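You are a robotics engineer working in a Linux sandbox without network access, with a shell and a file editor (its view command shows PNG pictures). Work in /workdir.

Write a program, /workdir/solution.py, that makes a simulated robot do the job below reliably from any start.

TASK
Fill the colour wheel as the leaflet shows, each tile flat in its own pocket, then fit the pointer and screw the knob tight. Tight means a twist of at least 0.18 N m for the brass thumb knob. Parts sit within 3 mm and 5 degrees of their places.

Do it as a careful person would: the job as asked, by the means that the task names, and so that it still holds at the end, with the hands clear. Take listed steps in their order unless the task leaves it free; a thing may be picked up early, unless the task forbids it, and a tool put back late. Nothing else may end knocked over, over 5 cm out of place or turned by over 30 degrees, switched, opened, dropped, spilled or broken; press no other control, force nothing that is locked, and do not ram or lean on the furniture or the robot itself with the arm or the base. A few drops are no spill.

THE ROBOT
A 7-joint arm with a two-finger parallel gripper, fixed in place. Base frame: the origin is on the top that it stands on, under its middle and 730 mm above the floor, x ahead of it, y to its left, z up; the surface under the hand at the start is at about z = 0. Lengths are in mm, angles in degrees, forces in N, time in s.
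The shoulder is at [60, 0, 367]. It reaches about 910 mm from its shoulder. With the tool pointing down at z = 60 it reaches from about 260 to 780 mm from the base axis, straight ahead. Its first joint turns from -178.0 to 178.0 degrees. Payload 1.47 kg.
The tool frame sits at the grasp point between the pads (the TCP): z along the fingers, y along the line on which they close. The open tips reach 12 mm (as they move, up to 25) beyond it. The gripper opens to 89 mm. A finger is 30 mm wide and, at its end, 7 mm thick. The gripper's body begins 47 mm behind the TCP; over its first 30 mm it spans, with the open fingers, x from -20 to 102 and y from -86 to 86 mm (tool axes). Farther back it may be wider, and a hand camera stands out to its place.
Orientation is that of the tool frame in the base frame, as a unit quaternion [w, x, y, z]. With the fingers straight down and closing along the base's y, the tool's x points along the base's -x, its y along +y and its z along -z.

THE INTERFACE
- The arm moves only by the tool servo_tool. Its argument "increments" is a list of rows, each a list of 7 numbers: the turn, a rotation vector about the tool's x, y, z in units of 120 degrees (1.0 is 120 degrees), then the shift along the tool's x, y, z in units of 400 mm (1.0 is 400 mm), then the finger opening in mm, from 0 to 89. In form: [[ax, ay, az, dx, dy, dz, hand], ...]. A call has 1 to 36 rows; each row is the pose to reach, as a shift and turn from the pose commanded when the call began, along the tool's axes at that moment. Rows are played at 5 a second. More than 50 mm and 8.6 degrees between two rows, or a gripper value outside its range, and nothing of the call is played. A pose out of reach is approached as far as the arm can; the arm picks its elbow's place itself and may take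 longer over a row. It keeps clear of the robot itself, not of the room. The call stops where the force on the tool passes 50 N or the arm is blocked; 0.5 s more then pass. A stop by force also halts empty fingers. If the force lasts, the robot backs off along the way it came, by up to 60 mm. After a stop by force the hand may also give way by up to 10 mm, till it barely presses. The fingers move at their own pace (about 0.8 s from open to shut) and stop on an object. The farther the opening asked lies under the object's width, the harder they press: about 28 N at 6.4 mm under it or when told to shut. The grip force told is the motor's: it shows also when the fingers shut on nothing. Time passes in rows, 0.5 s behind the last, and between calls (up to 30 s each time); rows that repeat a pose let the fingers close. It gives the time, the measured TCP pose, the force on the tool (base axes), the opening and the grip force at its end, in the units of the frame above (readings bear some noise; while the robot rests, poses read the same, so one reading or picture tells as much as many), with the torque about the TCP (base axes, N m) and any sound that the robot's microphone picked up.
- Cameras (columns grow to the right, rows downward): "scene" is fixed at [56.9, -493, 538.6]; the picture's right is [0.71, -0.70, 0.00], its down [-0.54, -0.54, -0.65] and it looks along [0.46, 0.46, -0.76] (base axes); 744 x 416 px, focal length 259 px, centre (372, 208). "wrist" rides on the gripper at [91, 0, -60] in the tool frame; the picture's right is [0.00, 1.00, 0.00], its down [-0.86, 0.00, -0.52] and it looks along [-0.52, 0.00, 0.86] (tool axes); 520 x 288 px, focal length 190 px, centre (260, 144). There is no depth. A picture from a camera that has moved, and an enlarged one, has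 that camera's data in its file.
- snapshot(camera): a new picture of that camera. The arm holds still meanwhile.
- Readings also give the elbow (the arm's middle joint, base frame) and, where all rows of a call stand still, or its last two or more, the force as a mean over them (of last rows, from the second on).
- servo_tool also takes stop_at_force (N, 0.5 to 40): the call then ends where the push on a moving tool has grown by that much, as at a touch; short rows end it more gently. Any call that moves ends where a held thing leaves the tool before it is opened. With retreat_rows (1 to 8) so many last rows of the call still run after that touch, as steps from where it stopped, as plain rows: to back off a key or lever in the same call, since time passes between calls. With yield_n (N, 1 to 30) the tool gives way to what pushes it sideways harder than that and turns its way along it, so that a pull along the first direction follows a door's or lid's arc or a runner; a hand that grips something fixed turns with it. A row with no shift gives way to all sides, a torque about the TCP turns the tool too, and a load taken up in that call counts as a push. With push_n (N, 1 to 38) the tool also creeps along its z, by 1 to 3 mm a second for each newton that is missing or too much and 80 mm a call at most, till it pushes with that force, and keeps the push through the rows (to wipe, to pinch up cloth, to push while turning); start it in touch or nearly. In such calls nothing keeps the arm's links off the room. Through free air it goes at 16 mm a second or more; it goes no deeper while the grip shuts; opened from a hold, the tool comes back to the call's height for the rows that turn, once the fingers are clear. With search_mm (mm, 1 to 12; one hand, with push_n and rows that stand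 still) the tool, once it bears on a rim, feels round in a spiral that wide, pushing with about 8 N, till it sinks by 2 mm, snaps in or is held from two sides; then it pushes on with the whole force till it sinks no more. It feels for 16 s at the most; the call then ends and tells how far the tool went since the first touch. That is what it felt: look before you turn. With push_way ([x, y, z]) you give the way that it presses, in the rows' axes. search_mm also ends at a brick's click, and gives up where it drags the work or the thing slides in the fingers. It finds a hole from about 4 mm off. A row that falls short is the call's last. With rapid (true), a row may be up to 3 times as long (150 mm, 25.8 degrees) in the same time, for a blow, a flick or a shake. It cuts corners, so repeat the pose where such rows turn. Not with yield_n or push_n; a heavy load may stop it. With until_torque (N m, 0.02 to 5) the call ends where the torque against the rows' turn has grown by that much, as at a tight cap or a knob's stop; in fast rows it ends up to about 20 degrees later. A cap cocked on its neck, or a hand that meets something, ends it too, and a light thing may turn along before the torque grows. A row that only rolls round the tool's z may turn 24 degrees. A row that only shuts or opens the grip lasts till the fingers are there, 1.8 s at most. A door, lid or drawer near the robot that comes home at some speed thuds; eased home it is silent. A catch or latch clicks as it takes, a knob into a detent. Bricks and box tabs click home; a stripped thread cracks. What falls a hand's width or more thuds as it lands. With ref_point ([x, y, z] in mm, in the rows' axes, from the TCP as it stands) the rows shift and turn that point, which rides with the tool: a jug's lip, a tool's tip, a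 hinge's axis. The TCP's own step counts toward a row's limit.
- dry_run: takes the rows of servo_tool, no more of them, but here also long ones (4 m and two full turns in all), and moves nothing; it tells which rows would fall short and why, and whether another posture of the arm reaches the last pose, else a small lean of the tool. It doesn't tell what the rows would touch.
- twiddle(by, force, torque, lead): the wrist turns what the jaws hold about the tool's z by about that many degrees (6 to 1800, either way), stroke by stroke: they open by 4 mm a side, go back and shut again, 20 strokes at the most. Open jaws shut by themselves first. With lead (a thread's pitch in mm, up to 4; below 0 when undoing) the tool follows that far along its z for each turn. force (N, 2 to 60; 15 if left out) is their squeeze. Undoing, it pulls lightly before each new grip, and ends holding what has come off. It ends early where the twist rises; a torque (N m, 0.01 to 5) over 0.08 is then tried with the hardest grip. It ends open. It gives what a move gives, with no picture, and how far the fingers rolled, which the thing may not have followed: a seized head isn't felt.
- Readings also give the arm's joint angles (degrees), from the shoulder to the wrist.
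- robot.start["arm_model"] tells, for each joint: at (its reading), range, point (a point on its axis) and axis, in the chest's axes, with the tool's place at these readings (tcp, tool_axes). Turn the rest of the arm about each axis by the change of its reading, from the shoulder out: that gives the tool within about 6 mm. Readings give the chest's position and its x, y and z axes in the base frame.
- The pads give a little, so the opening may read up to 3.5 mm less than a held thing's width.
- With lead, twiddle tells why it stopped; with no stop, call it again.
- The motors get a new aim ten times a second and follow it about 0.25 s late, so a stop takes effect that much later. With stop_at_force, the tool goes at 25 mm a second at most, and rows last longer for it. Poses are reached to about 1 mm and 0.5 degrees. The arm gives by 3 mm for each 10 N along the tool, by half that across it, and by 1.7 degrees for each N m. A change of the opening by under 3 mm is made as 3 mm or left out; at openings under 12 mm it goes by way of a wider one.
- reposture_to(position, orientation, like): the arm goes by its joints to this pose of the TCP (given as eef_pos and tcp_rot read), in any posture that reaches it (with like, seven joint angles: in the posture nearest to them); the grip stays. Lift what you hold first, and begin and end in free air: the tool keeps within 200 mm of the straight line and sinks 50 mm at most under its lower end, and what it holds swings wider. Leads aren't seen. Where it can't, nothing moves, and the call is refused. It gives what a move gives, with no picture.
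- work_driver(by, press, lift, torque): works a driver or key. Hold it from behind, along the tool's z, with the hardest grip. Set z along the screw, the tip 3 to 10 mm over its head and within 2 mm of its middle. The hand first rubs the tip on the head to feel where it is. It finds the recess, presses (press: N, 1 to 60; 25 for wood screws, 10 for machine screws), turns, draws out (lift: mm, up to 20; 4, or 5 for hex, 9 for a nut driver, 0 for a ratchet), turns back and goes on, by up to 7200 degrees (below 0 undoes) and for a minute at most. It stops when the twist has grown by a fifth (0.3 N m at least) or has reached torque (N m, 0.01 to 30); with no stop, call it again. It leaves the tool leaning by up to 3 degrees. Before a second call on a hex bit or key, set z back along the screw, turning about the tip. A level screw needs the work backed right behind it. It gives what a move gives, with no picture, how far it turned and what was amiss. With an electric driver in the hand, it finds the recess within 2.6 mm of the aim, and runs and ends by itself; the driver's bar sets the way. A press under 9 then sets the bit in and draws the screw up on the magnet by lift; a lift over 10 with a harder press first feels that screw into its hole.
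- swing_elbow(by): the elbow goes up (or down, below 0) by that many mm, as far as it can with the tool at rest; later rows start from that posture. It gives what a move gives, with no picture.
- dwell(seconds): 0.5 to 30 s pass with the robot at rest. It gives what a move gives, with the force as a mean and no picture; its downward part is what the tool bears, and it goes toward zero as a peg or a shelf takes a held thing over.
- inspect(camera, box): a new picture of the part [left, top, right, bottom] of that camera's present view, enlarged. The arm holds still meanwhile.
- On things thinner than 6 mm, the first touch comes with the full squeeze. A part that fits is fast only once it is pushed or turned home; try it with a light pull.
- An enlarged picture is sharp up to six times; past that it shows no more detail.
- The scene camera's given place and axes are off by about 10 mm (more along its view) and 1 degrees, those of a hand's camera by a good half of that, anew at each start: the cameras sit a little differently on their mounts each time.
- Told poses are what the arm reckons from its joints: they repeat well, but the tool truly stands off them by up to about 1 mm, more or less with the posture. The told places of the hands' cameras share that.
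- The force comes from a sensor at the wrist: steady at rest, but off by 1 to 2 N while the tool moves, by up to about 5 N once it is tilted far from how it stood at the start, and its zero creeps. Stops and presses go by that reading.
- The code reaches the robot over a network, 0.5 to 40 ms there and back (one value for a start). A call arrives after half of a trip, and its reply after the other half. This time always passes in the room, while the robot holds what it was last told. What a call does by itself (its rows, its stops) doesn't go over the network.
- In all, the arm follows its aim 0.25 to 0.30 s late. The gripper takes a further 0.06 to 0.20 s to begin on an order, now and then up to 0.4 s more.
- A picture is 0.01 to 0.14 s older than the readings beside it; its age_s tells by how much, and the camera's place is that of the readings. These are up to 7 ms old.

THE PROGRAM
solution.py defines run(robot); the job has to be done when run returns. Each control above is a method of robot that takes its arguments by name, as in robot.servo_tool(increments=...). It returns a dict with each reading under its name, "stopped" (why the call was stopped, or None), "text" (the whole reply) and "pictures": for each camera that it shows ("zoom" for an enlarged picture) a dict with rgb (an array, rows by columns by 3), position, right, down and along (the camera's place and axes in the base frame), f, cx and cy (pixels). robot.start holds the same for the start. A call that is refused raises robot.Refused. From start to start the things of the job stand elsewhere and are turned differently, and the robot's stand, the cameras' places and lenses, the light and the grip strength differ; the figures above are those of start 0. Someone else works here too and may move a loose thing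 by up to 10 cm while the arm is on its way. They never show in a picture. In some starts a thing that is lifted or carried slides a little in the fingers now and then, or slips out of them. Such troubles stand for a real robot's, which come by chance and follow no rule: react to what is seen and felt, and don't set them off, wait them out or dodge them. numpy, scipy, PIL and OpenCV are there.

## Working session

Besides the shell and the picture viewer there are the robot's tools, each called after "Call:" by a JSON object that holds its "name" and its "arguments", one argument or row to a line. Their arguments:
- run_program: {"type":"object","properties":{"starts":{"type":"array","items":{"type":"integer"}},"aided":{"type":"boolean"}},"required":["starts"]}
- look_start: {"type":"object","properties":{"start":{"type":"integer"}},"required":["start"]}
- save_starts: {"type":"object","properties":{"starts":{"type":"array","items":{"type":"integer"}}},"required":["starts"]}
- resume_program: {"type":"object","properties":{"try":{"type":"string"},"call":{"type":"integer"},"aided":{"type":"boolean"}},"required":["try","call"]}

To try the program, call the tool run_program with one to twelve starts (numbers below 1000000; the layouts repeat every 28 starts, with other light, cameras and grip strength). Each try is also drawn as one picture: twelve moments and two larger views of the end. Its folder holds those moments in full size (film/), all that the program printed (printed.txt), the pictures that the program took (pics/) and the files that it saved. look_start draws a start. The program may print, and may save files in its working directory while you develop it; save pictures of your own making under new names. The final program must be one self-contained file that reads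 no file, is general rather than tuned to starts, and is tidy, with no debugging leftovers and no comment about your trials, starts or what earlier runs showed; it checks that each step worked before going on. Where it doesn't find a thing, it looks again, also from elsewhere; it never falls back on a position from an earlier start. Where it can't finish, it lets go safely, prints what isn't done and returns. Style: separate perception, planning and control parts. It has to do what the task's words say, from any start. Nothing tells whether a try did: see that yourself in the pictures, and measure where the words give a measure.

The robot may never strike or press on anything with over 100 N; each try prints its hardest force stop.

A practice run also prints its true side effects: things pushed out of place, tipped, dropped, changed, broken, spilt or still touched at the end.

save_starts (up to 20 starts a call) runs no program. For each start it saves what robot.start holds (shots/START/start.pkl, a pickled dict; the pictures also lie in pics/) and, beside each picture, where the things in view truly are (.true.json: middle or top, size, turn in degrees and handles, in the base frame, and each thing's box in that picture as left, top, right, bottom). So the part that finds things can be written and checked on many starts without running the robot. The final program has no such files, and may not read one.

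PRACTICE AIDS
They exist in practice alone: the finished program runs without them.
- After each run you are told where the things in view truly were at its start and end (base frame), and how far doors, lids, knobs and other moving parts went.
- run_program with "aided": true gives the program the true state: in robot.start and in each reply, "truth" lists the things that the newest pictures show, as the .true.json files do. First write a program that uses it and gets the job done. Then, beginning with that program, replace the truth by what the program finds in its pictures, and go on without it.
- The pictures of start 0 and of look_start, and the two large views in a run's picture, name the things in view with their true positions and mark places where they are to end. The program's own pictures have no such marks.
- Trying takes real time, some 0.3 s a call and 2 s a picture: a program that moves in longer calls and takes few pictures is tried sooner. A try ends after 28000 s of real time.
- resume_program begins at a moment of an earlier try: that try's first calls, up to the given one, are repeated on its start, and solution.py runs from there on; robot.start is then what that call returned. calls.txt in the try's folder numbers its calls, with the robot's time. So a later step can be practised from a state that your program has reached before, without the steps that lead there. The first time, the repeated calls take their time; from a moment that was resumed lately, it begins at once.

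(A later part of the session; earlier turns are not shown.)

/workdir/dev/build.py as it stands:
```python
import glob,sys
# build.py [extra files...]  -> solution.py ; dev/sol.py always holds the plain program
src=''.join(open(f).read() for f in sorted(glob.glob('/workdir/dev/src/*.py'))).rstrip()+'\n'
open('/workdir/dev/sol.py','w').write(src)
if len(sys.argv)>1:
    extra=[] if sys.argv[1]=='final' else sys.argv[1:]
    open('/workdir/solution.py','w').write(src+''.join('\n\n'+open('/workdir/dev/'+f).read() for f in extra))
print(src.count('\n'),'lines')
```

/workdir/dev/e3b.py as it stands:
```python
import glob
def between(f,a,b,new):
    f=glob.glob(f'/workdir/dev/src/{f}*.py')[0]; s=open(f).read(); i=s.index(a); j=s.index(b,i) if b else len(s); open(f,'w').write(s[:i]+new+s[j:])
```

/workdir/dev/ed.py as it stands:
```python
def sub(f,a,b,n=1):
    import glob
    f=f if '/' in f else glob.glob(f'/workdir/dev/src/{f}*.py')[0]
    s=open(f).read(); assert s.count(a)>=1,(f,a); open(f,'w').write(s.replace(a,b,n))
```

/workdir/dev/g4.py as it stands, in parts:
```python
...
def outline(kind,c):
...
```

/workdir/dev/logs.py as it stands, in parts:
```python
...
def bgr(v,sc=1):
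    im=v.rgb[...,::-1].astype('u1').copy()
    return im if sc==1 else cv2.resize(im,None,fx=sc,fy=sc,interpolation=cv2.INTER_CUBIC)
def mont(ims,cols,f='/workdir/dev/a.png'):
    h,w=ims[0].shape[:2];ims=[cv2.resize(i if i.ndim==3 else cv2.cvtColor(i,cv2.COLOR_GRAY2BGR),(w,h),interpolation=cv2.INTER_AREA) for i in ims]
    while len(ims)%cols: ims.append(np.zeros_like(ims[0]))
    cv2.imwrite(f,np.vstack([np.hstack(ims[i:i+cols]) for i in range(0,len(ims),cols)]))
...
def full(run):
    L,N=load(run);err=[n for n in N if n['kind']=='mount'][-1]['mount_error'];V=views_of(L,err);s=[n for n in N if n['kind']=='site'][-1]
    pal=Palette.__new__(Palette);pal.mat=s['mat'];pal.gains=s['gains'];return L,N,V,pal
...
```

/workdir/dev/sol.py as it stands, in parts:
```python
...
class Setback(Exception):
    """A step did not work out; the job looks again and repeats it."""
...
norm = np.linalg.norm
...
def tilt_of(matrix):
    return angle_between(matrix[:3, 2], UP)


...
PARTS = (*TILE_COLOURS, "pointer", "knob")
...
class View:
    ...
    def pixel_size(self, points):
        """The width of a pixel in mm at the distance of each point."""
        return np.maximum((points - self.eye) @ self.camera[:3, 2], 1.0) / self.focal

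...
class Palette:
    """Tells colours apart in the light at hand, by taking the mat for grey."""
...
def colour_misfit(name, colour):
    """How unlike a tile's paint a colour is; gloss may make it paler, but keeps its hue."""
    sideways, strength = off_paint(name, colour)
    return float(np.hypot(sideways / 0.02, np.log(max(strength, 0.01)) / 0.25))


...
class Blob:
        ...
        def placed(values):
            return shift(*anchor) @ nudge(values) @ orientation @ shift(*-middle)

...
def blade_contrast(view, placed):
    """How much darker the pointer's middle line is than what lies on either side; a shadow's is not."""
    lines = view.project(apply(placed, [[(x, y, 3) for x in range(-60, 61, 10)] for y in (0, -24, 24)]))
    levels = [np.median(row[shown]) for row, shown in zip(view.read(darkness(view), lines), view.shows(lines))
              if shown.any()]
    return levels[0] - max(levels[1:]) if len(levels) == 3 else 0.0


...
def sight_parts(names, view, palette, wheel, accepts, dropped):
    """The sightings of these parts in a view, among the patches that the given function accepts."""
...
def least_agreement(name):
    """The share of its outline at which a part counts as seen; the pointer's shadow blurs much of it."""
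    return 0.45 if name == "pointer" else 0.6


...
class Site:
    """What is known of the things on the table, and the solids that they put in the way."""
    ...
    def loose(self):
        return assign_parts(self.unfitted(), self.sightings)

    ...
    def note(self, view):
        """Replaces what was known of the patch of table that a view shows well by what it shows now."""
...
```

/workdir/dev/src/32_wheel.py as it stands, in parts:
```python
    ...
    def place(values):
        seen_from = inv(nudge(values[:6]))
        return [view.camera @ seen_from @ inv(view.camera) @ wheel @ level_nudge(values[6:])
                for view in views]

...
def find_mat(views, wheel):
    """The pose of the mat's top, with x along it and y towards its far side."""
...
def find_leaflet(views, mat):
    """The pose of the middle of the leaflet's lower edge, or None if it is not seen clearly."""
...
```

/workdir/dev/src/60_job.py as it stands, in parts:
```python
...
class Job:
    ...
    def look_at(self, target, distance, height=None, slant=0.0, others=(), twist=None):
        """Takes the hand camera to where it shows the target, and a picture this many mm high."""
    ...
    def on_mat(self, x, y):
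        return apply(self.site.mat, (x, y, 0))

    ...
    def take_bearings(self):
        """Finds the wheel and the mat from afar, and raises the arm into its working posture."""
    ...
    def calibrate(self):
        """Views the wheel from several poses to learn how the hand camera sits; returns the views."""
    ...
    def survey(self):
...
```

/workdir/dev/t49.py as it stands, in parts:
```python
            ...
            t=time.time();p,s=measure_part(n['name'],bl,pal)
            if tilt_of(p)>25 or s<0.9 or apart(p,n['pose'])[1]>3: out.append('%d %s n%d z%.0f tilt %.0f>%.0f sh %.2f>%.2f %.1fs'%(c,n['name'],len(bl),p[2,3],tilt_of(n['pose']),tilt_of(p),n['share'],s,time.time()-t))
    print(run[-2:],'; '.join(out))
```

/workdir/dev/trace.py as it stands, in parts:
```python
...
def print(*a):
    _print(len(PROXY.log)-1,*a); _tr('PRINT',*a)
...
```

View /workdir/dev/a.png

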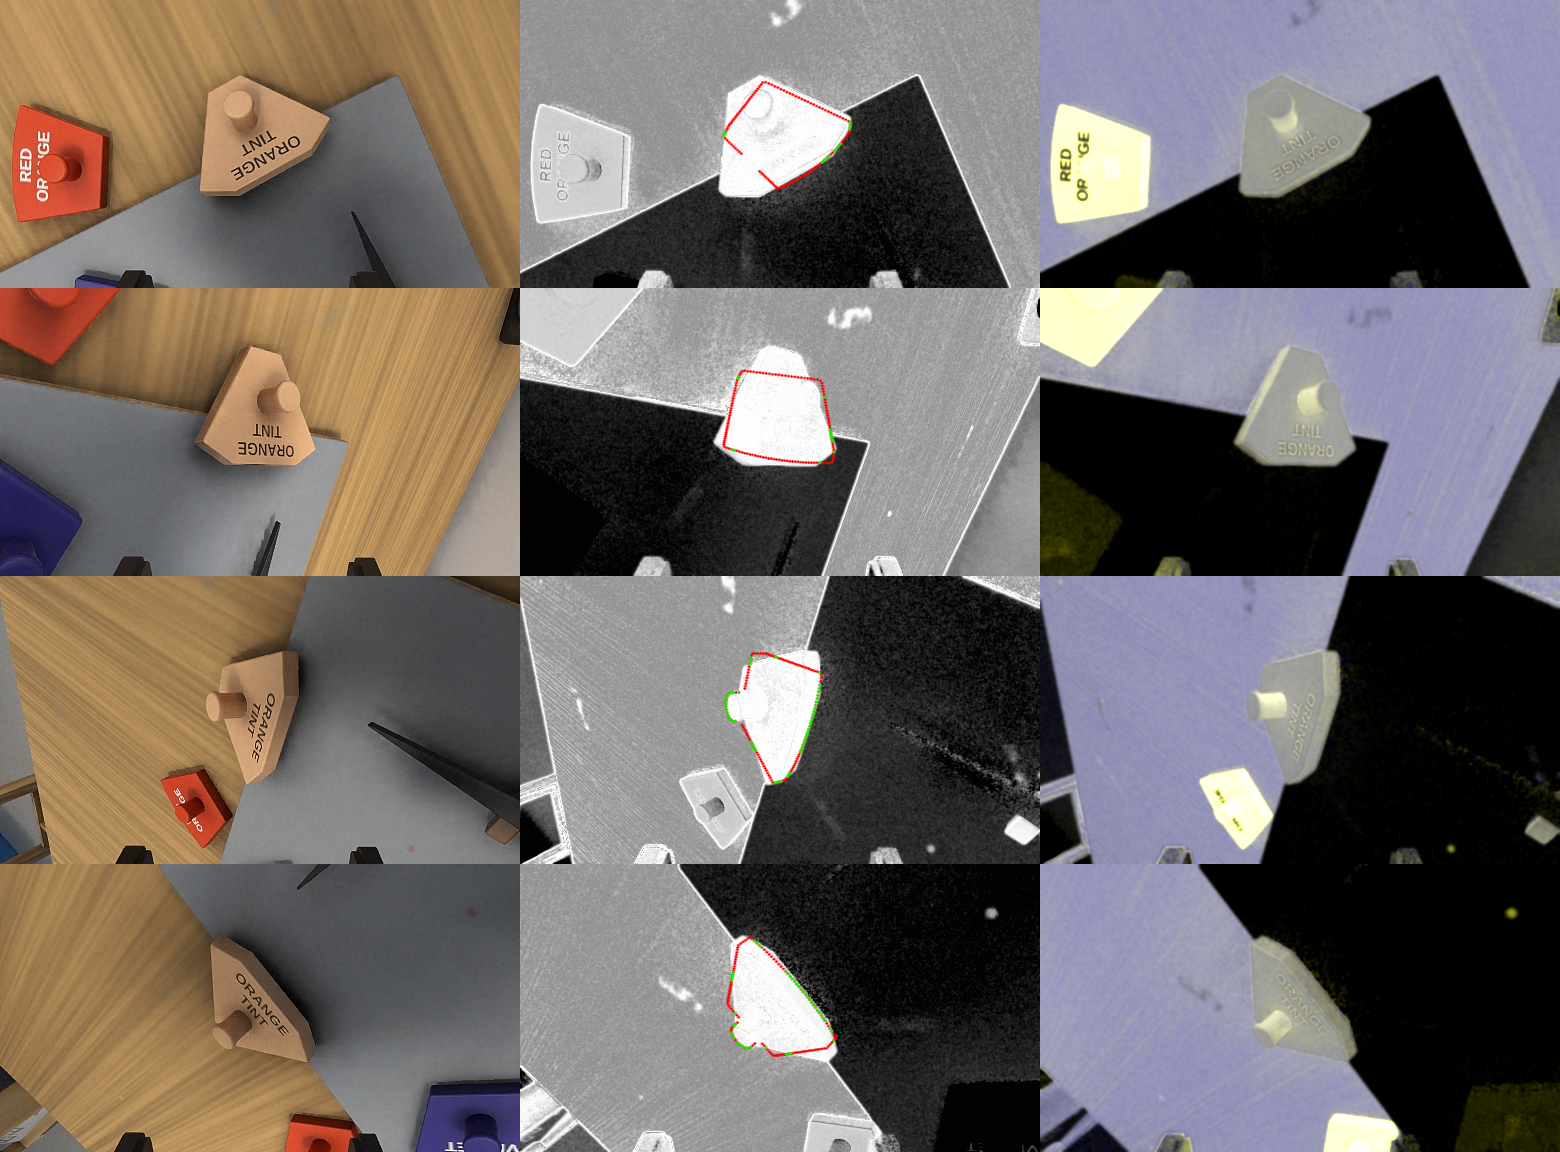

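```bash
cd /workdir/dev; cat src/45_site.py; sed -n 260,506p src/60_job.py
```

```text
class Site:
    """What is known of the things on the table, and the solids that they put in the way."""

    def __init__(self, wheel, mat):
        self.wheel, self.mat = wheel, mat
        self.leaflet = self.palette = None
        self.fitted, self.dropped, self.sightings, self.pointer_rests = [], [], [], []

    def unfitted(self):
        return [name for name in PARTS if name not in self.fitted]

    def loose(self):
        return assign_parts(self.unfitted(), self.sightings)

    def solids(self, without=None):
        solids = [TABLE, *ROBOT_STAND, *wheel_solids(self.wheel), *mat_solids(self.mat),
                  leaflet_solid(self.leaflet, self.mat), *self.pointer_rests]
        for name in self.fitted:
            solids += part_solids(name, self.wheel @ seat_of(name))
        for name, sighting in self.loose().items():
            if name != without:
                placed = shift(*sighting.blob.place[:2], MAT_TOP) @ turn(z=bearing(sighting.pose[:, 0]))
                solids += part_solids(name, placed, doubt=6.0)
        return solids

    def is_open_to(self, view, place):
        """Whether a loose part could lie at this place and be seen there from above."""
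        x, y, _ = apply(inv(self.mat), place)
        sight = view.eye - place
        line = place + sight * np.linspace(0, 0.8, 40)[:, None]
        return (abs(x) < MAT_SIZE[0] / 2 + 200 and abs(y + 50) < MAT_SIZE[1] / 2 + 200
                and norm(place[:2]) > 125 and place[0] > min(0, 100 - abs(place[1]) * 0.8)
                and angle_between(sight, UP) < 58 and sight_room(place, unit(sight)[None])[0] > 0
                and leaflet_solid(self.leaflet, self.mat).distance(line).min() > -5)

    def accepts(self, name, blob):
        """Whether a patch can be this loose part, and is not a tile that is already in the wheel."""
        taken = [*self.fitted, "yellow"] if name == "knob" else self.fitted
        seats = [apply(self.wheel @ seat_of(other), (5, 0, TILE_THICKNESS)) for other in taken
                 if other in TILE_COLOURS and name != "pointer" and colour_misfit(other, blob.colour) < 6]
        middle = blob.view.project(blob.place)
        return self.is_open_to(blob.view, blob.place) and all(
            norm(blob.view.back_project(middle, seat[2]) - seat) > 20 for seat in seats)

    def note(self, view):
        """Replaces what was known of the patch of table that a view shows well by what it shows now."""
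        def shown(place):
            around = view.project(place + ring(45.0, count=8))
            return view.shows(around[None]).all() and self.is_open_to(view, place)

        self.sightings = [sighting for sighting in self.sightings if not shown(sighting.blob.place)]
        self.sightings += sight_parts(self.unfitted(), view, self.palette, self.wheel, self.accepts, self.dropped)

    def forget(self, place):
        self.sightings = [sighting for sighting in self.sightings if norm((sighting.blob.place - place)[:2]) > 30]



    def let_go(self):
        """Opens the fingers a little and draws the hand back along them."""
        if self.load is not None:
            self.site.dropped.append(self.load.name)
            self.left_at = np.r_[(self.hand.tool @ self.load.held)[:2, 3], MAT_TOP]
        self.load = None
        self.hand.set_opening(min(max(self.hand.opening, 14.0) + FINGER_GAP, WIDEST_OPENING))
        self.hand.settle()
        self.hand.withdraw(22)
        self.hand.withdraw(30, max(self.hand.opening, 60.0))

    def set_down(self):
        """Stands the load on a free patch of the mat."""
        site, hand, load = self.site, self.hand, self.load
        rest = self.planner.choose_rest(load, hand.tool[:3, 3], site.mat, site.solids(load.name))
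        self.travel(shift(z=BACK_OFF) @ rest @ inv(load.held))
        if not hand.feel(shift(z=5) @ rest @ inv(load.held)):
            hand.feel(shift(z=-8) @ rest @ inv(load.held), speed=5.0, force=3.0)
        if (hand.tool @ load.held)[2, 3] > rest[2, 3] + 15:
            self.glance(rest[:3, 3])
            raise Setback(f"the {load.name} met something on its way down")
        self.let_go()

    # ---- Fitting

    def tool_at_seat(self, wheel, height):
        """The tool pose that holds the load this high over its seat."""
        return wheel @ shift(z=height) @ self.load.seat @ inv(self.load.held)

    def height_over_seat(self, wheel):
        return (inv(wheel @ self.load.seat) @ self.hand.tool @ self.load.held)[2, 3]

    def sight_seat(self, span, reaches):
        """Measures the load and the wheel in one picture; returns the wheel's pose, or None."""
        view = self.hand.look(apply(self.hand.tool @ self.load.held, (0, 0, -span / 20)), span)
        self.check_load(view)
        return self.track_wheel(view, reaches)

    def bring_over_seat(self):
        """Carries the load to just above the pocket or the stud, wherever the wheel stands by then."""
        hand, load = self.hand, self.load
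        low = handle_of(load.name).entry + 6
        high = max(CRUISE_HEIGHT + 2 - MAT_TOP - load.seat[2, 3], low + 8)
        for _ in range(3):
            self.travel(self.tool_at_seat(self.site.wheel, high))
            wheel = self.sight_seat(190, (8, 5, 3, 1.5))
            if wheel is not None:
                hand.move(self.tool_at_seat(wheel, high))
                if hand.feel(self.tool_at_seat(wheel, low), speed=25.0):
                    raise Setback(f"the {load.name} met something above its seat")
                return
            self.relocate_wheel()
        raise Setback("the wheel does not stay in place")

    def touch_down(self):
        """Lines the load up by sight and lowers it to a light touch; returns the wheel's pose."""
        hand, name = self.hand, self.load.name
        entry = handle_of(name).entry
        wheel = self.sight_seat(170 if name == "pointer" else 110, (7, 4, 2, 1.2))
        if wheel is None:
            raise Setback("the wheel has moved")
        hand.move(self.tool_at_seat(wheel, entry + 4))
        hand.feel(self.tool_at_seat(wheel, -1.5), speed=4.0, force=3.0)
        return wheel

    def lift_off(self, wheel, touched_at):
        """Raises a load that stayed on the edge; an early touch shows that it slid down in the fingers."""
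        load, entry = self.load, handle_of(self.load.name).entry
        if touched_at > entry + 0.5:
            sight = (load.held - self.hand.mount)[:3, 3]
            load.held = shift(*sight * (entry - touched_at) / (self.hand.tool[2, :3] @ sight)) @ load.held
        self.hand.move(shift(z=max(entry + 5 - self.height_over_seat(wheel), 4)) @ self.hand.aim)

    def insert(self):
        """Works a tile into its pocket, or the pointer or the knob on to the stud.

        A part that sinks only a little under a push has slid or swung in the fingers. A tile that
        will not go in is left on the wall, where it either drops in or is taken anew.
        """
        name, handle = self.load.name, handle_of(self.load.name)
        self.bring_over_seat()
        for tries_left in (2, 1, 0):
            wheel = self.touch_down()
            touched_at = height = self.height_over_seat(wheel)
            for radius in (0.0, 0.8, 1.6, 2.4):
                if height > handle.inside and (sank := self.hand.press(radius)) > 1.8:
                    height -= sank
            on_wall = name in TILE_COLOURS and touched_at < handle.entry + (0.5 if tries_left else 3)
            if height <= handle.inside or on_wall:
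                return
            self.lift_off(wheel, touched_at)
        self.load.seat = None
        raise Setback(f"the {name} does not go in")

    def start_thread(self):
        """Gives the knob its first turns, until a light pull shows that the thread holds it."""
        hand = self.hand
        for _ in range(3):
            hand.twiddle(180, TIGHT)
            hand.set_opening(0.0)
            at_rest = hand.aim
            if not self.still_holds():
                raise Setback("the knob came off the stud")
            if hand.feel(shift(z=4) @ at_rest, speed=3.0):
                return
            hand.feel(shift(z=-1.5) @ at_rest, speed=3.0, force=3.0)
        self.load.seat = None
        raise Setback("the knob does not take the thread")

    def reach_for_knob(self):
        """Puts the open fingers round the knob on the stud, wherever the wheel stands by then."""
        hand, upright = self.hand, next(handle_grips("knob"))

        def grip():
            knob = self.site.wheel @ seat_of("knob") @ shift(z=2.5)
            spin = bearing(knob[:2, 3] - self.arm.shoulder[:2]) + WIND_UP
            return shift(*knob[:3, 3]) @ turn(z=spin) @ upright.pose

        for _ in range(3):
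            self.travel(grip() @ shift(z=-BACK_OFF), upright.opening)
            if self.track_wheel(hand.look(self.site.wheel[:3, 3], 230), (8, 5, 3, 1.5)) is not None:
                hand.move(grip() @ shift(z=-25))
                if hand.feel(grip()):
                    raise Setback("the fingers met something on their way to the knob")
                return
            self.relocate_wheel()
        raise Setback("the wheel does not stay in place")

    def tighten(self):
        """Screws the knob down, lining the hand up anew every few turns, then nips it up and tries it."""
        hand = self.hand
        for _ in range(5):
            self.reach_for_knob()
            if hand.twiddle(900, TIGHT):
                hand.twiddle(90, NIPPED_UP)
                self.tight = hand.twiddle(30, TIGHT)
            self.let_go()
            if self.tight:
                return
        raise Setback("the knob does not get tight")

    def sits_right(self, name, view):
        """Whether a view shows the part in its place, given that the wheel is where it was."""
        site = self.site
        site.fitted.append(name)
        wheel = self.track_wheel(view, (4, 2, 1.2))
        site.fitted.pop()
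        if wheel is None:
            return False
        for upper in {"pointer", "knob"} & set(site.fitted):
            if PARTS.index(upper) > PARTS.index(name):
                view = view.without(convex_pieces(upper), wheel @ seat_of(upper))
        return shows_seated(name, view, site.palette, wheel @ seat_of(name))

    def seat_middle(self, name):
        return apply(self.site.wheel @ seat_of(name), (0, 0, 8))

    def proves_seated(self, name):
        """Whether the part looks right in one of two close views."""
        for slant in (0, 15) if name in TILE_COLOURS else (40, 30):
            if self.sits_right(name, self.look_at(self.seat_middle(name), *close_view(name), slant)):
                return True
            self.relocate_wheel()
        return False

    def review(self):
        """Looks at all that was fitted once more, and counts what no longer sits right as not done."""
        self.relocate_wheel()
        doubtful = [name for name in tuple(self.site.fitted)
                    if not self.sits_right(name, self.hand.look(self.seat_middle(name), close_view(name)[1]))]
        for name in doubtful:
            if not self.proves_seated(name):
                self.site.fitted.remove(name)

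    def fit(self, name):
        for _ in range(4):
            if self.load is None:
                self.pick(name)
            if self.load.seat is not None:
                break
            self.set_down()
        else:
            raise Setback(f"no grip on the {name} serves to fit it")
        self.insert()
        if name == "knob":
            self.start_thread()
        self.let_go()
        if name != "knob" and not self.proves_seated(name):
            raise Setback(f"the {name} does not sit right")
        self.site.fitted.append(name)
        self.tried_grips, self.tried_sights, self.left_at = [], [], None

    # ---- The whole

    def recover(self):
        """Gets the hand free after a setback."""
        hand = self.hand
        if self.load is not None and not self.still_holds():
            self.let_go()
        elif hand.tool[2, 3] < CRUISE_HEIGHT + 20:
            hand.settle()
            if self.load is None:
                hand.withdraw(25)
            else:
                hand.play([shift(z=15) @ hand.aim])

    def persist(self, step, *arguments):
        for attempt in range(ATTEMPTS):
            try:
                if attempt:
                    self.recover()
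                return step(*arguments)
            except Setback as setback:
                print(f"setback: {setback}")
        raise Setback("too many setbacks")

    def complete(self):
        self.persist(self.survey)
        for _ in range(3):
            for name in TILE_COLOURS:
                if name not in self.site.fitted:
                    self.persist(self.fit, name)
            self.persist(self.review)
            if len(self.site.fitted) == len(TILE_COLOURS):
                break
        self.persist(self.fit, "pointer")
        self.persist(self.fit, "knob")
        self.persist(self.tighten)
        self.persist(self.review)

    def stand_clear(self):
        if self.load is not None:
            self.set_down()
        if self.site is not None:
            self.look_at(self.site.wheel[:3, 3], 330)


def run(robot):
    job = Job(robot)
    for step in (job.complete, lambda: job.persist(job.stand_clear)):
        try:
            step()
        except Setback as setback:
            print(f"giving up: {setback}")
    undone = (job.site.unfitted() if job.site else list(PARTS)) + ([] if job.tight else ["tightening"])
    print(f"not done: {', '.join(undone)}" if undone else "done: the wheel is full, the pointer on, the knob tight")
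```

```bash
cd /workdir/dev; cat > t84.py <<'E'
from logs import *
run=sys.argv[1];names=sys.argv[2].split(',')
L,N,V,pal=full(run);w=[n for n in N if n['kind']=='mount'][-1]['wheel'];c=[n for n in N if n['kind']=='site'][-1]['call']
ims=[]
for i in [i for i in sorted(V) if V[i].tool is not None and i<=c]+list(map(int,sys.argv[3:])):
    v=V[i];im=bgr(v)
    for s in sight_parts(names,v,pal,w,lambda n,b:True,()):
        print(i,s.name,s.blob.place,'doubt %.2f'%s.doubt,'col',s.blob.colour,'%.2f'%colour_misfit(s.name,s.blob.colour),'tilt %.0f'%tilt_of(s.pose),'px %.2f'%v.pixel_size(s.blob.place))
        cv2.polylines(im,[s.blob.outline.astype('i4')],True,(0,255,0) if s.name==names[0] else (255,0,0))
    cv2.putText(im,str(i),(5,15),0,.5,(255,255,255));ims.append(im)
mont(ims,3)
E
python t84.py 031_start111 "orange,orange tint" 150 152
```

```text
5 orange tint [629.6  442.25  18.  ] doubt 5.48 col [0.33 0.43] 4.41 tilt 38 px 2.38
5 orange tint [597.89 430.73  18.  ] doubt 5.11 col [0.32 0.42] 4.17 tilt 36 px 2.36
5 orange tint [734.39 -37.78  18.  ] doubt 2.29 col [0.12 0.21] 0.74 tilt 28 px 1.56
11 orange [ 662.72 -184.06   18.  ] doubt 3.99 col [0.23 0.4 ] 2.73 tilt 26 px 1.33
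13 orange [ 673.04 -339.61   18.  ] doubt 3.52 col [0.2  0.26] 1.84 tilt 27 px 2.31
13 orange [ 671.03 -335.19   18.  ] doubt 3.40 col [0.2  0.26] 1.96 tilt 14 px 2.30
13 orange tint [ 300.8  -358.37   18.  ] doubt 5.48 col [0.21 0.5 ] 4.18 tilt 26 px 2.31
13 orange tint [ 316.29 -324.22   18.  ] doubt 4.63 col [0.21 0.48] 3.83 tilt 22 px 2.26
13 orange tint [734.23 -43.62  18.  ] doubt 2.01 col [0.12 0.2 ] 0.88 tilt 22 px 1.82
15 orange [849.37 275.42  18.  ] doubt 2.72 col [0.17 0.25] 2.38 tilt 20 px 2.15
15 orange [1168.41  547.95   18.  ] doubt 3.82 col [0.13 0.26] 3.72 tilt 19 px 2.47
15 orange tint [ 872.06 -104.59   18.  ] doubt 1.89 col [0.13 0.25] 0.62 tilt 28 px 2.64
15 orange tint [848.32 272.52  18.  ] doubt 1.23 col [0.17 0.25] 0.87 tilt 26 px 2.15
15 orange [1280.51  572.39   18.  ] doubt 4.70 col [0.12 0.26] 3.79 tilt 17 px 2.66
15 orange [849.37 275.42  18.  ] doubt 2.72 col [0.17 0.25] 2.38 tilt 20 px 2.15
15 orange tint [ 872.06 -104.59   18.  ] doubt 1.89 col [0.13 0.25] 0.62 tilt 28 px 2.64
15 orange tint [848.32 272.52  18.  ] doubt 1.23 col [0.17 0.25] 0.87 tilt 26 px 2.15
17 orange [850.55 271.85  18.  ] doubt 2.46 col [0.16 0.26] 2.52 tilt 32 px 1.79
17 orange tint [848.9  271.06  18.  ] doubt 1.06 col [0.16 0.26] 0.54 tilt 21 px 1.79
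17 orange [850.55 271.85  18.  ] doubt 2.46 col [0.16 0.26] 2.52 tilt 32 px 1.79
17 orange tint [721.64 -63.07  18.  ] doubt 3.40 col [0.11 0.26] 1.73 tilt 41 px 2.30
17 orange tint [848.9  271.06  18.  ] doubt 1.06 col [0.16 0.26] 0.54 tilt 21 px 1.79
19 orange tint [ -82.37 -178.08   18.  ] doubt 1.89 col [0.13 0.26] 0.72 tilt 42 px 2.29
19 orange [ 547.38 -252.07   18.  ] doubt 4.04 col [0.22 0.32] 1.49 tilt 36 px 2.16
19 orange [ 694.84 -277.45   18.  ] doubt 3.59 col [0.2  0.26] 1.94 tilt 32 px 2.14
19 orange tint [ 301.74 -349.88   18.  ] doubt 3.47 col [0.21 0.49] 3.97 tilt 36 px 2.42
19 orange tint [ -82.37 -178.08   18.  ] doubt 1.89 col [0.13 0.26] 0.72 tilt 42 px 2.29
19 orange tint [ 706.29 -278.6    18.  ] doubt 3.21 col [0.17 0.24] 1.28 tilt 36 px 2.14
19 orange tint [737.23 -35.96  18.  ] doubt 2.31 col [0.12 0.2 ] 0.87 tilt 19 px 1.73
22 orange tint [121.06 147.31  18.  ] doubt 2.32 col [0.12 0.2 ] 0.84 tilt 68 px 2.04
22 orange tint [121.06 147.31  18.  ] doubt 2.32 col [0.12 0.2 ] 0.84 tilt 68 px 2.04
22 orange tint [ 302.73 -339.93   18.  ] doubt 3.55 col [0.21 0.48] 3.96 tilt 28 px 1.69
152 orange [848.79 273.31  18.  ] doubt 3.37 col [0.16 0.25] 2.64 tilt 39 px 0.49
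152 orange tint [848.32 272.85  18.  ] doubt 0.78 col [0.15 0.25] 0.57 tilt 22 px 0.49
152 orange [848.79 273.31  18.  ] doubt 3.37 col [0.16 0.25] 2.64 tilt 39 px 0.49
152 orange tint [848.32 272.85  18.  ] doubt 0.78 col [0.15 0.25] 0.57 tilt 22 px 0.49
```

View /workdir/dev/a.png

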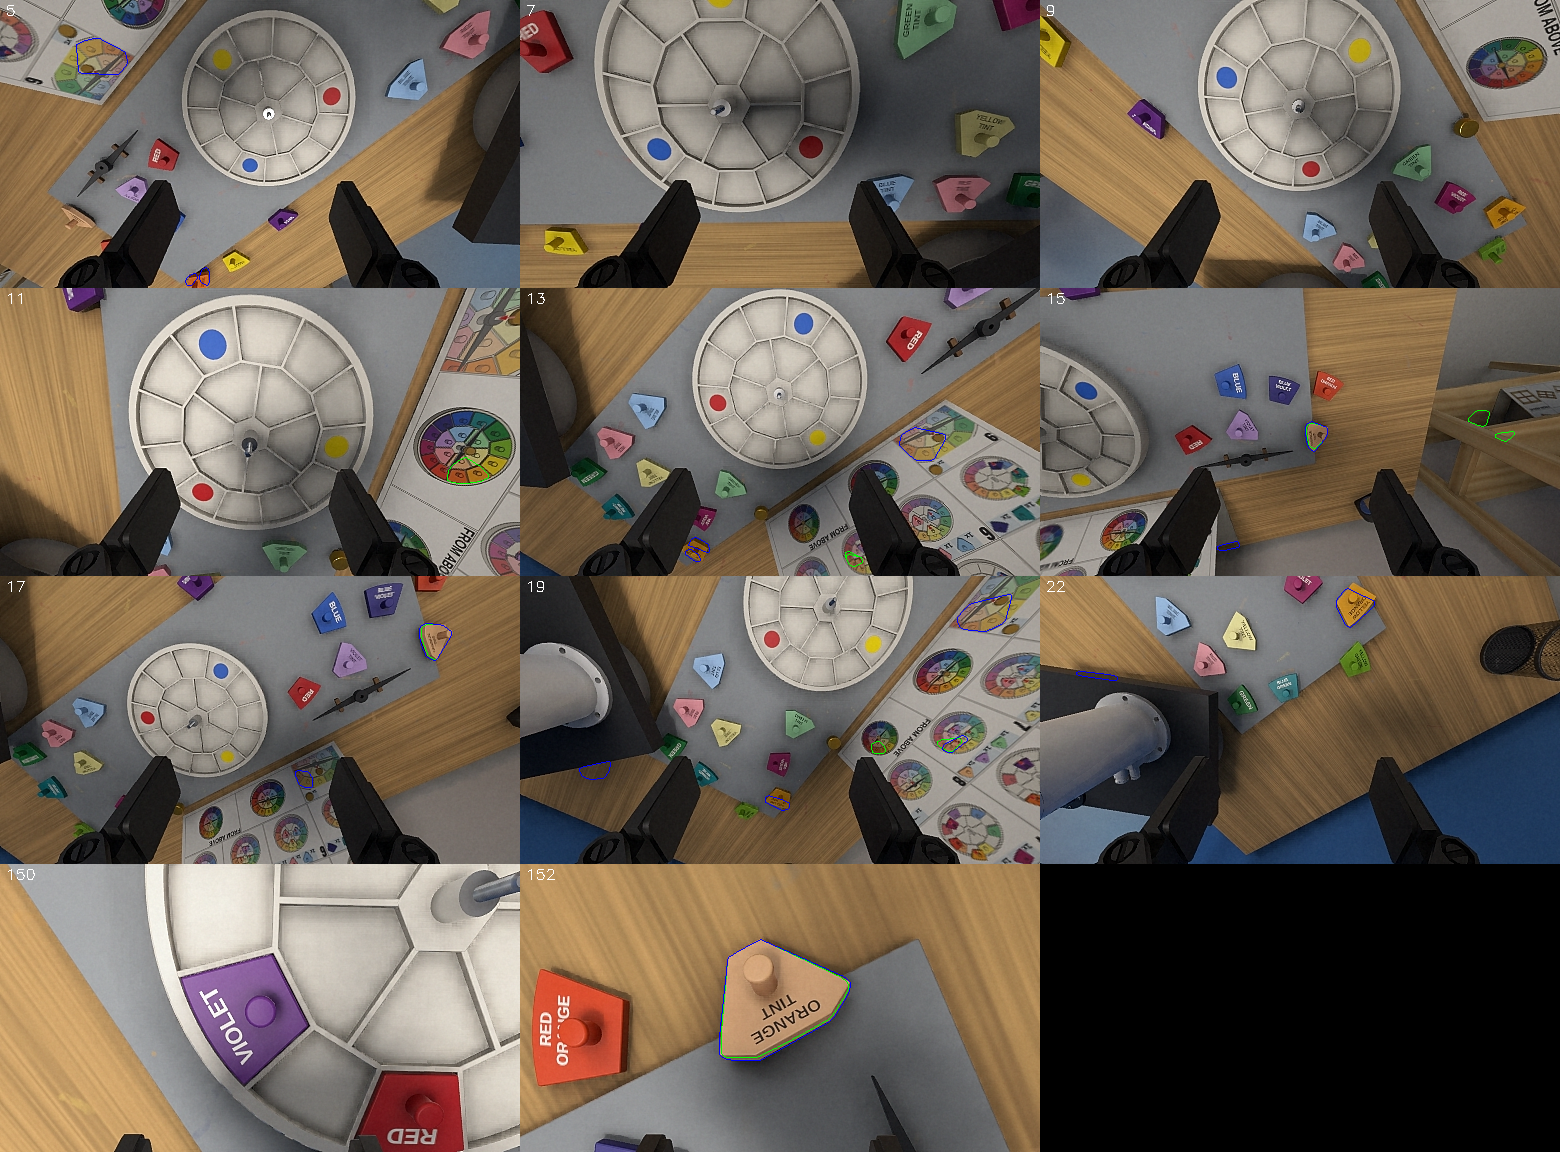

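```bash
cd /workdir/dev; cat > e92.py <<'E'
from ed import sub
from e3b import between
sub('32','best, best_share = None, 0.45','best, best_share = None, 0.5')
sub('34','''    """Shares the sighted things out among the parts, one each; gives each part's best sighting."""''',
'''    """Shares the sighted things out among the parts, one each; gives each part's best sighting.

    One close match counts for more than two poor ones.
    """''')
sub('34','''            for row, column in zip(*linear_sum_assignment(doubts)) if doubts[row, column] < unseen}''',
'''            for row, column in zip(*linear_sum_assignment(np.log(doubts + 0.5))) if doubts[row, column] < unseen}''')
sub('34','''            if (misfit < 2.5 * allowed and -15 < placed[2, 3] < 95
                    and (name != "pointer" or blade_contrast(view, placed) > 0.28)):''',
'''            if (misfit < 2.5 * allowed and -15 < placed[2, 3] < 95
                    and (name == "knob" or name in dropped or tilt_of(placed) < 50)
                    and (name != "pointer" or blade_contrast(view, placed) > 0.28)):''')
sub('60','''# Places to look at, in the mat's frame: along its middle, along its near side, and beyond.
SURVEY = [(-420, 0), (-140, 0), (140, 0), (420, 0)]
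WIDER_SURVEY = [(250, -200), (0, -190), (-250, -200), (-500, -150), (-380, 170), (380, 170), (500, -150)]
''','''# Places to look at, in the mat's frame, and from how far: along its middle, then round its edge.
SURVEY = [(-420, 0, 380), (-140, 0, 380), (140, 0, 380), (420, 0, 380), (380, 170, 300), (500, -150, 300),
          (250, -200, 300), (0, -190, 300), (-250, -200, 300), (-500, -150, 300), (-380, 170, 300)]
''')
between('60','    def survey(self):','    # ---- Finding things again','''    def survey(self):
        self.take_bearings()
        site, views = self.site, self.calibrate()
        site.mat = find_mat(views, site.wheel)
        site.leaflet, site.palette = find_leaflet(views, site.mat), Palette(views, site.mat)
        for view in views[::2]:
            site.note(view)
        self.look_round()

    def glance(self, target, distance=300):
        """Notes what lies round the target, if the camera can be brought there."""
        try:
            self.site.note(self.look_at(target, distance))
        except Setback as setback:
            print(f"a place was out of view: {setback}")

    def look_round(self):
        for x, y, distance in SURVEY:
            self.glance(self.on_mat(x, y), distance)

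''')
sub('60','[self.on_mat(*spot) for spot in SURVEY + WIDER_SURVEY]','[self.on_mat(x, y) for x, y, _ in SURVEY]')
sub('60','''        if share < least_agreement(name):
            raise Setback(f"the outline of the {name} is unclear")''','''        if share < least_agreement(name):
            self.look_round()
            raise Setback(f"what looks like the {name} does not have its outline")''')
E
PYTHONPATH=. python e92.py; python build.py; grep -n "glance(" src/60_job.py
cat > t85.py <<'E'
from logs import *
import os
out={}
for d in sorted(glob.glob('/workdir/runs/027_*')+glob.glob('/workdir/runs/03*'))[int(sys.argv[1])::2]:
    try: L,N,V,pal=full(d)
    except Exception as e: continue
    s=[n for n in N if n['kind']=='site'][0];m=[n for n in N if n['kind']=='mount'][0]
    site=Site(m['wheel'],s['mat']);site.leaflet=s['leaflet'];site.palette=pal
    idx=[i for i in sorted(V) if V[i].tool is not None and i<=s['call']]
    cal=[i for i in idx if i<=m['call']][-5:][::2]
    for i in cal+[i for i in idx if i>m['call']]: site.note(V[i])
    lo=site.loose();meas={}
    for n in N:
        if n['kind']=='measure' and n['share']>.7: meas.setdefault(n['name'],n['pose'][:3,3])
    bad={n:(round(lo[n].doubt,1),round(norm(lo[n].blob.place[:2]-p[:2]))) for n,p in meas.items() if n in lo and norm(lo[n].blob.place[:2]-p[:2])>35}
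    print(d[-12:],len(idx),'missing',[n for n in PARTS if n not in lo],'far',bad,'maxdoubt %.1f'%max(x.doubt for x in lo.values()),'maxtilt %.0f'%max(tilt_of(x.pose) for n,x in lo.items() if n!='knob'),flush=True)
E
(python t85.py 0 > o0.txt &  python t85.py 1 > o1.txt; wait); cat o0.txt o1.txt
```

```text
2101 lines
117:    def glance(self, target, distance=300):
126:            self.glance(self.on_mat(x, y), distance)
165:                self.glance(place)
278:            self.glance(rest[:3, 3])
/027_start58 9 missing [] far {} maxdoubt 3.1 maxtilt 30
/027_start61 9 missing [] far {} maxdoubt 2.4 maxtilt 45
/027_start65 9 missing [] far {} maxdoubt 1.8 maxtilt 45
/027_start67 12 missing [] far {} maxdoubt 1.8 maxtilt 36
/030_start70 9 missing ['green'] far {} maxdoubt 2.2 maxtilt 33
/030_start72 11 missing [] far {} maxdoubt 2.2 maxtilt 48
/030_start74 9 missing ['green', 'violet'] far {} maxdoubt 1.9 maxtilt 24
/030_start77 9 missing ['green'] far {} maxdoubt 2.1 maxtilt 38
/030_start79 9 missing ['green'] far {} maxdoubt 2.9 maxtilt 48
/030_start83 9 missing [] far {} maxdoubt 3.0 maxtilt 47
031_start100 13 missing [] far {} maxdoubt 2.1 maxtilt 46
031_start102 16 missing ['red tint'] far {} maxdoubt 1.6 maxtilt 30
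031_start104 9 missing ['green'] far {} maxdoubt 2.0 maxtilt 37
031_start106 12 missing [] far {} maxdoubt 2.2 maxtilt 20
031_start108 9 missing ['blue green'] far {} maxdoubt 2.7 maxtilt 48
/031_start82 9 missing [] far {} maxdoubt 1.9 maxtilt 47
/027_start60 9 missing ['green'] far {'blue': (np.float64(0.6), 97)} maxdoubt 2.2 maxtilt 40
/027_start63 9 missing ['green'] far {'orange tint': (np.float64(0.8), 38)} maxdoubt 1.8 maxtilt 28
/027_start66 11 missing ['violet'] far {} maxdoubt 3.1 maxtilt 48
/027_start69 9 missing [] far {} maxdoubt 1.9 maxtilt 35
/030_start71 9 missing ['green'] far {} maxdoubt 2.3 maxtilt 37
/030_start73 12 missing [] far {} maxdoubt 2.0 maxtilt 29
/030_start75 9 missing [] far {} maxdoubt 2.3 maxtilt 49
/030_start78 9 missing [] far {} maxdoubt 2.3 maxtilt 38
/030_start81 11 missing ['blue green'] far {} maxdoubt 4.3 maxtilt 41
/030_start93 9 missing [] far {} maxdoubt 2.0 maxtilt 37
031_start103 9 missing [] far {'pointer': (np.float64(1.2), 538)} maxdoubt 2.4 maxtilt 47
031_start105 9 missing [] far {} maxdoubt 2.6 maxtilt 38
031_start107 9 missing ['green'] far {} maxdoubt 2.3 maxtilt 38
031_start111 9 missing ['orange'] far {} maxdoubt 1.8 maxtilt 45
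/031_start99 9 missing [] far {} maxdoubt 2.3 maxtilt 36
```

```bash
cd /workdir/dev; cat > e93.py <<'E'
from ed import sub
sub('34','''                    and (name == "knob" or name in dropped or tilt_of(placed) < 50)
''','')
E
PYTHONPATH=. python e93.py; python build.py; (python t85.py 0 > o0.txt &  python t85.py 1 > o1.txt; wait); cat o0.txt o1.txt | grep -v "missing \[\] far {}"; python t84.py 031_start103 pointer; grep -n "pointer" ../runs/031_start103/trace.txt | cut -c1-200 | head
```

```text
2100 lines
031_start102 16 missing ['red tint'] far {} maxdoubt 1.6 maxtilt 30
/027_start60 9 missing [] far {'blue': (np.float64(0.6), 97)} maxdoubt 2.2 maxtilt 51
/027_start63 9 missing [] far {'orange tint': (np.float64(0.8), 38)} maxdoubt 1.8 maxtilt 51
031_start103 9 missing [] far {'pointer': (np.float64(1.2), 538)} maxdoubt 2.4 maxtilt 47
2:26 t46 survey {'blue': 0.7, 'red': 0.9, 'yellow': 1.5, 'green': 1.9, 'violet': 1.6, 'orange': 1.2, 'red violet': 1.9, 'red orange': 1.1, 'yellow orange': 1.9, 'yellow green': 0.8, 'blue green': 2.4,
304:516 t918 review unfitted ['pointer', 'knob']
305:521 t931 measure pointer 2 [435.11 546.93  20.28] yaw 89.73 tilt 3.87 0.78
306:523 t935 measure pointer 3 [434.83 545.55  20.3 ] yaw 89.79 tilt 0.16 0.83
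307:525 t937 measure pointer 4 [434.78 545.47  20.14] yaw 89.73 tilt 0.25 0.86
308:525 t937  grip pointer w 24.00 swing 0 pitch 0.00 [ 56. 662.  46.  34.  -0.  -0.] [ 46. 358.  91.  44.  -0.  -0.]
315:536 t955  touch pointer [ 0.57 -0.28 24.15 -0.17  0.14  0.03] 23.90
320:546 t968  seated pointer [-0.02 -0.7  -0.06  0.24 -0.44  0.18] 0.76
321:546 t968 FITTED pointer
383:631 t1235  seated pointer [-0.74 -0.92  0.08 -0.43 -0.07  0.31] 0.77Traceback (most recent call last):
  File "/workdir/dev/t84.py", line 8, in <module>
    print(i,s.name,s.blob.place,'doubt %.2f'%s.doubt,'col',s.blob.colour,'%.2f'%colour_misfit(s.name,s.blob.colour),'tilt %.0f'%tilt_of(s.pose),'px %.2f'%v.pixel_size(s.blob.place))
                                                                                ~~~~~~~~~~~~~^^^^^^^^^^^^^^^^^^^^^^
  File "/workdir/dev/sol.py", line 674, in colour_misfit
    sideways, strength = off_paint(name, colour)
                         ~~~~~~~~~^^^^^^^^^^^^^^
  File "/workdir/dev/sol.py", line 668, in off_paint
    paint = chroma(np.array(TILE_COLOURS[name], np.float32))
                            ~~~~~~~~~~~~^^^^^^
KeyError: 'pointer'
```

View /workdir/dev/a.png

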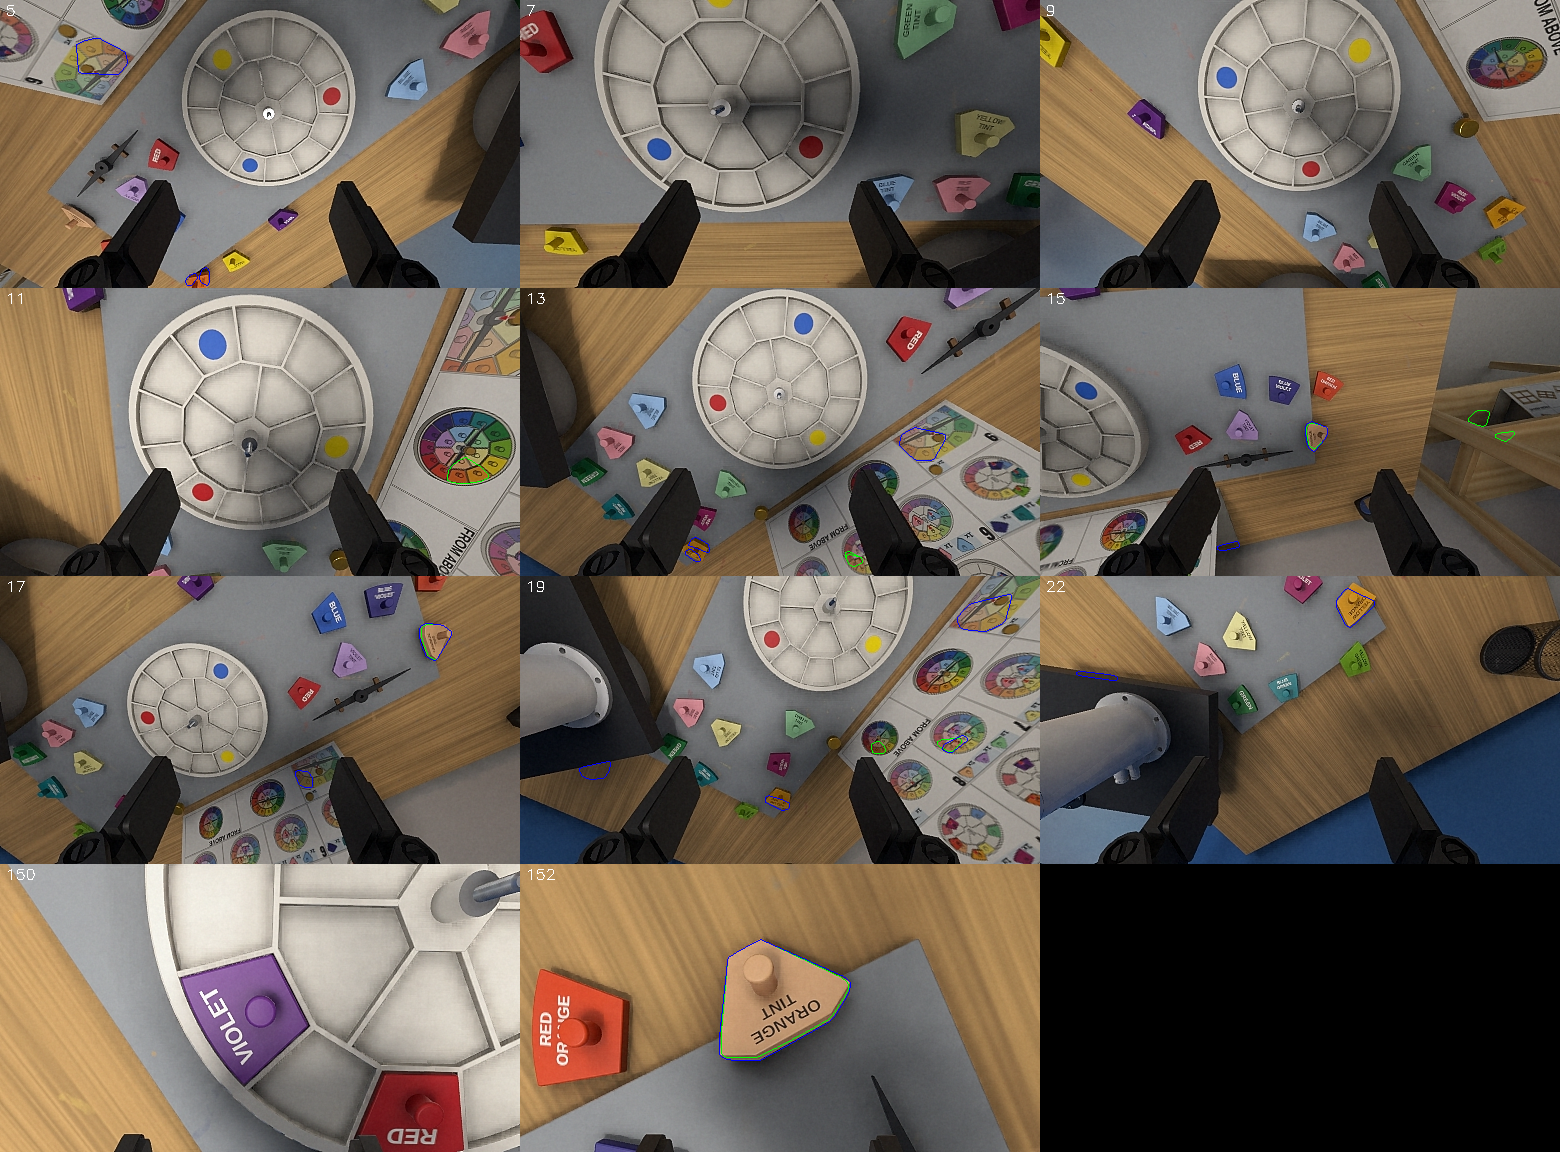

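```bash
cd /workdir/dev; sed -i "s/'%.2f'%colour_misfit(s.name,s.blob.colour)/s.name in TILE_COLOURS and '%.2f'%colour_misfit(s.name,s.blob.colour)/" t84.py; python t84.py 031_start103 pointer; cp a.png b.png; python t84.py 031_start102 "red tint"; grep -n "red tint" ../runs/031_start102/trace.txt | cut -c1-150; python -c "
import cv2,numpy as np
a=cv2.imread('a.png');b=cv2.imread('b.png');cv2.imwrite('a.png',cv2.resize(np.vstack([b,a]),None,fx=.7,fy=.7,interpolation=cv2.INTER_AREA))"
```

```text
16 pointer [435.1  544.26  18.  ] doubt 0.49 col [0.01 0.01] False tilt 3 px 1.88
16 pointer [ 80.78 149.77  18.  ] doubt 2.78 col [0.01 0.01] False tilt 0 px 1.85
19 pointer [436.09 542.22  18.  ] doubt 0.18 col [ 0.   -0.01] False tilt 3 px 1.72
21 pointer [434.17 545.2   18.  ] doubt 0.38 col [ 0.01 -0.  ] False tilt 3 px 1.75
23 pointer [ 84.41 139.54  18.  ] doubt 1.24 col [0.01 0.  ] False tilt 0 px 2.35
6 red tint [182.37 -91.33  18.  ] doubt 0.69 col [0.25 0.11] 0.56 tilt 2 px 1.51
6 red tint [182.37 -91.33  18.  ] doubt 0.69 col [0.25 0.11] 0.56 tilt 2 px 1.51
8 red tint [178.28 -91.36  18.  ] doubt 0.80 col [0.25 0.11] 0.62 tilt 2 px 1.40
8 red tint [178.28 -91.36  18.  ] doubt 0.80 col [0.25 0.11] 0.62 tilt 2 px 1.40
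10 red tint [177.69 -91.99  18.  ] doubt 0.73 col [0.24 0.1 ] 0.48 tilt 3 px 2.02
10 red tint [177.69 -91.99  18.  ] doubt 0.73 col [0.24 0.1 ] 0.48 tilt 3 px 2.02
15 red tint [181.26 -91.68  18.  ] doubt 0.67 col [0.24 0.1 ] 0.51 tilt 2 px 1.84
15 red tint [181.26 -91.68  18.  ] doubt 0.67 col [0.24 0.1 ] 0.51 tilt 2 px 1.84
19 red tint [579.4  194.87  18.  ] doubt 3.79 col [0.36 0.21] 3.63 tilt 35 px 1.81
21 red tint [178.58 -91.65  18.  ] doubt 0.66 col [0.23 0.1 ] 0.37 tilt 3 px 2.41
21 red tint [178.58 -91.65  18.  ] doubt 0.66 col [0.23 0.1 ] 0.37 tilt 3 px 2.41
23 red tint [180.48 -88.64  18.  ] doubt 0.73 col [0.22 0.1 ] 0.39 tilt 1 px 2.20
23 red tint [180.48 -88.64  18.  ] doubt 0.73 col [0.22 0.1 ] 0.39 tilt 1 px 2.20
25 red tint [181.9  -89.98  18.  ] doubt 0.79 col [0.25 0.11] 0.57 tilt 2 px 1.70
25 red tint [181.9  -89.98  18.  ] doubt 0.79 col [0.25 0.11] 0.57 tilt 2 px 1.70
27 red tint [181.53 -91.22  18.  ] doubt 0.83 col [0.25 0.1 ] 0.53 tilt 2 px 1.76
27 red tint [181.53 -91.22  18.  ] doubt 0.83 col [0.25 0.1 ] 0.53 tilt 2 px 1.76
36 red tint [178.92 -87.59  18.  ] doubt 1.56 col [0.24 0.1 ] 0.44 tilt 2 px 1.82
36 red tint [178.92 -87.59  18.  ] doubt 1.56 col [0.24 0.1 ] 0.44 tilt 2 px 1.82
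186:371 t681 measure red tint 2 [173.46 -81.73  10.89] yaw -44.35 tilt 0.95 1.00
187:371 t681  grip red tint w 14.00 swing 0 pitch 15.00 [-35. 142.  51.  31.  -8.  13.] [   3.  367.   73. -128.   12.   -9.]
194:383 t707  touch red tint [-0.83  0.39  0.52  0.07  0.27 -0.1 ] 13.50
197:390 t716  seated red tint [ 0.08  0.17 -0.36  0.49 -0.08 -0.08] 1.00
198:390 t716 FITTED red tint
279:492 t868  seated red tint [-0.15 -0.04 -0.43  0.    1.42 -0.18] 1.00
364:628 t1207  seated red tint [-0.15 -0.03 -0.24 -0.22  0.29 -0.09] 1.00
```

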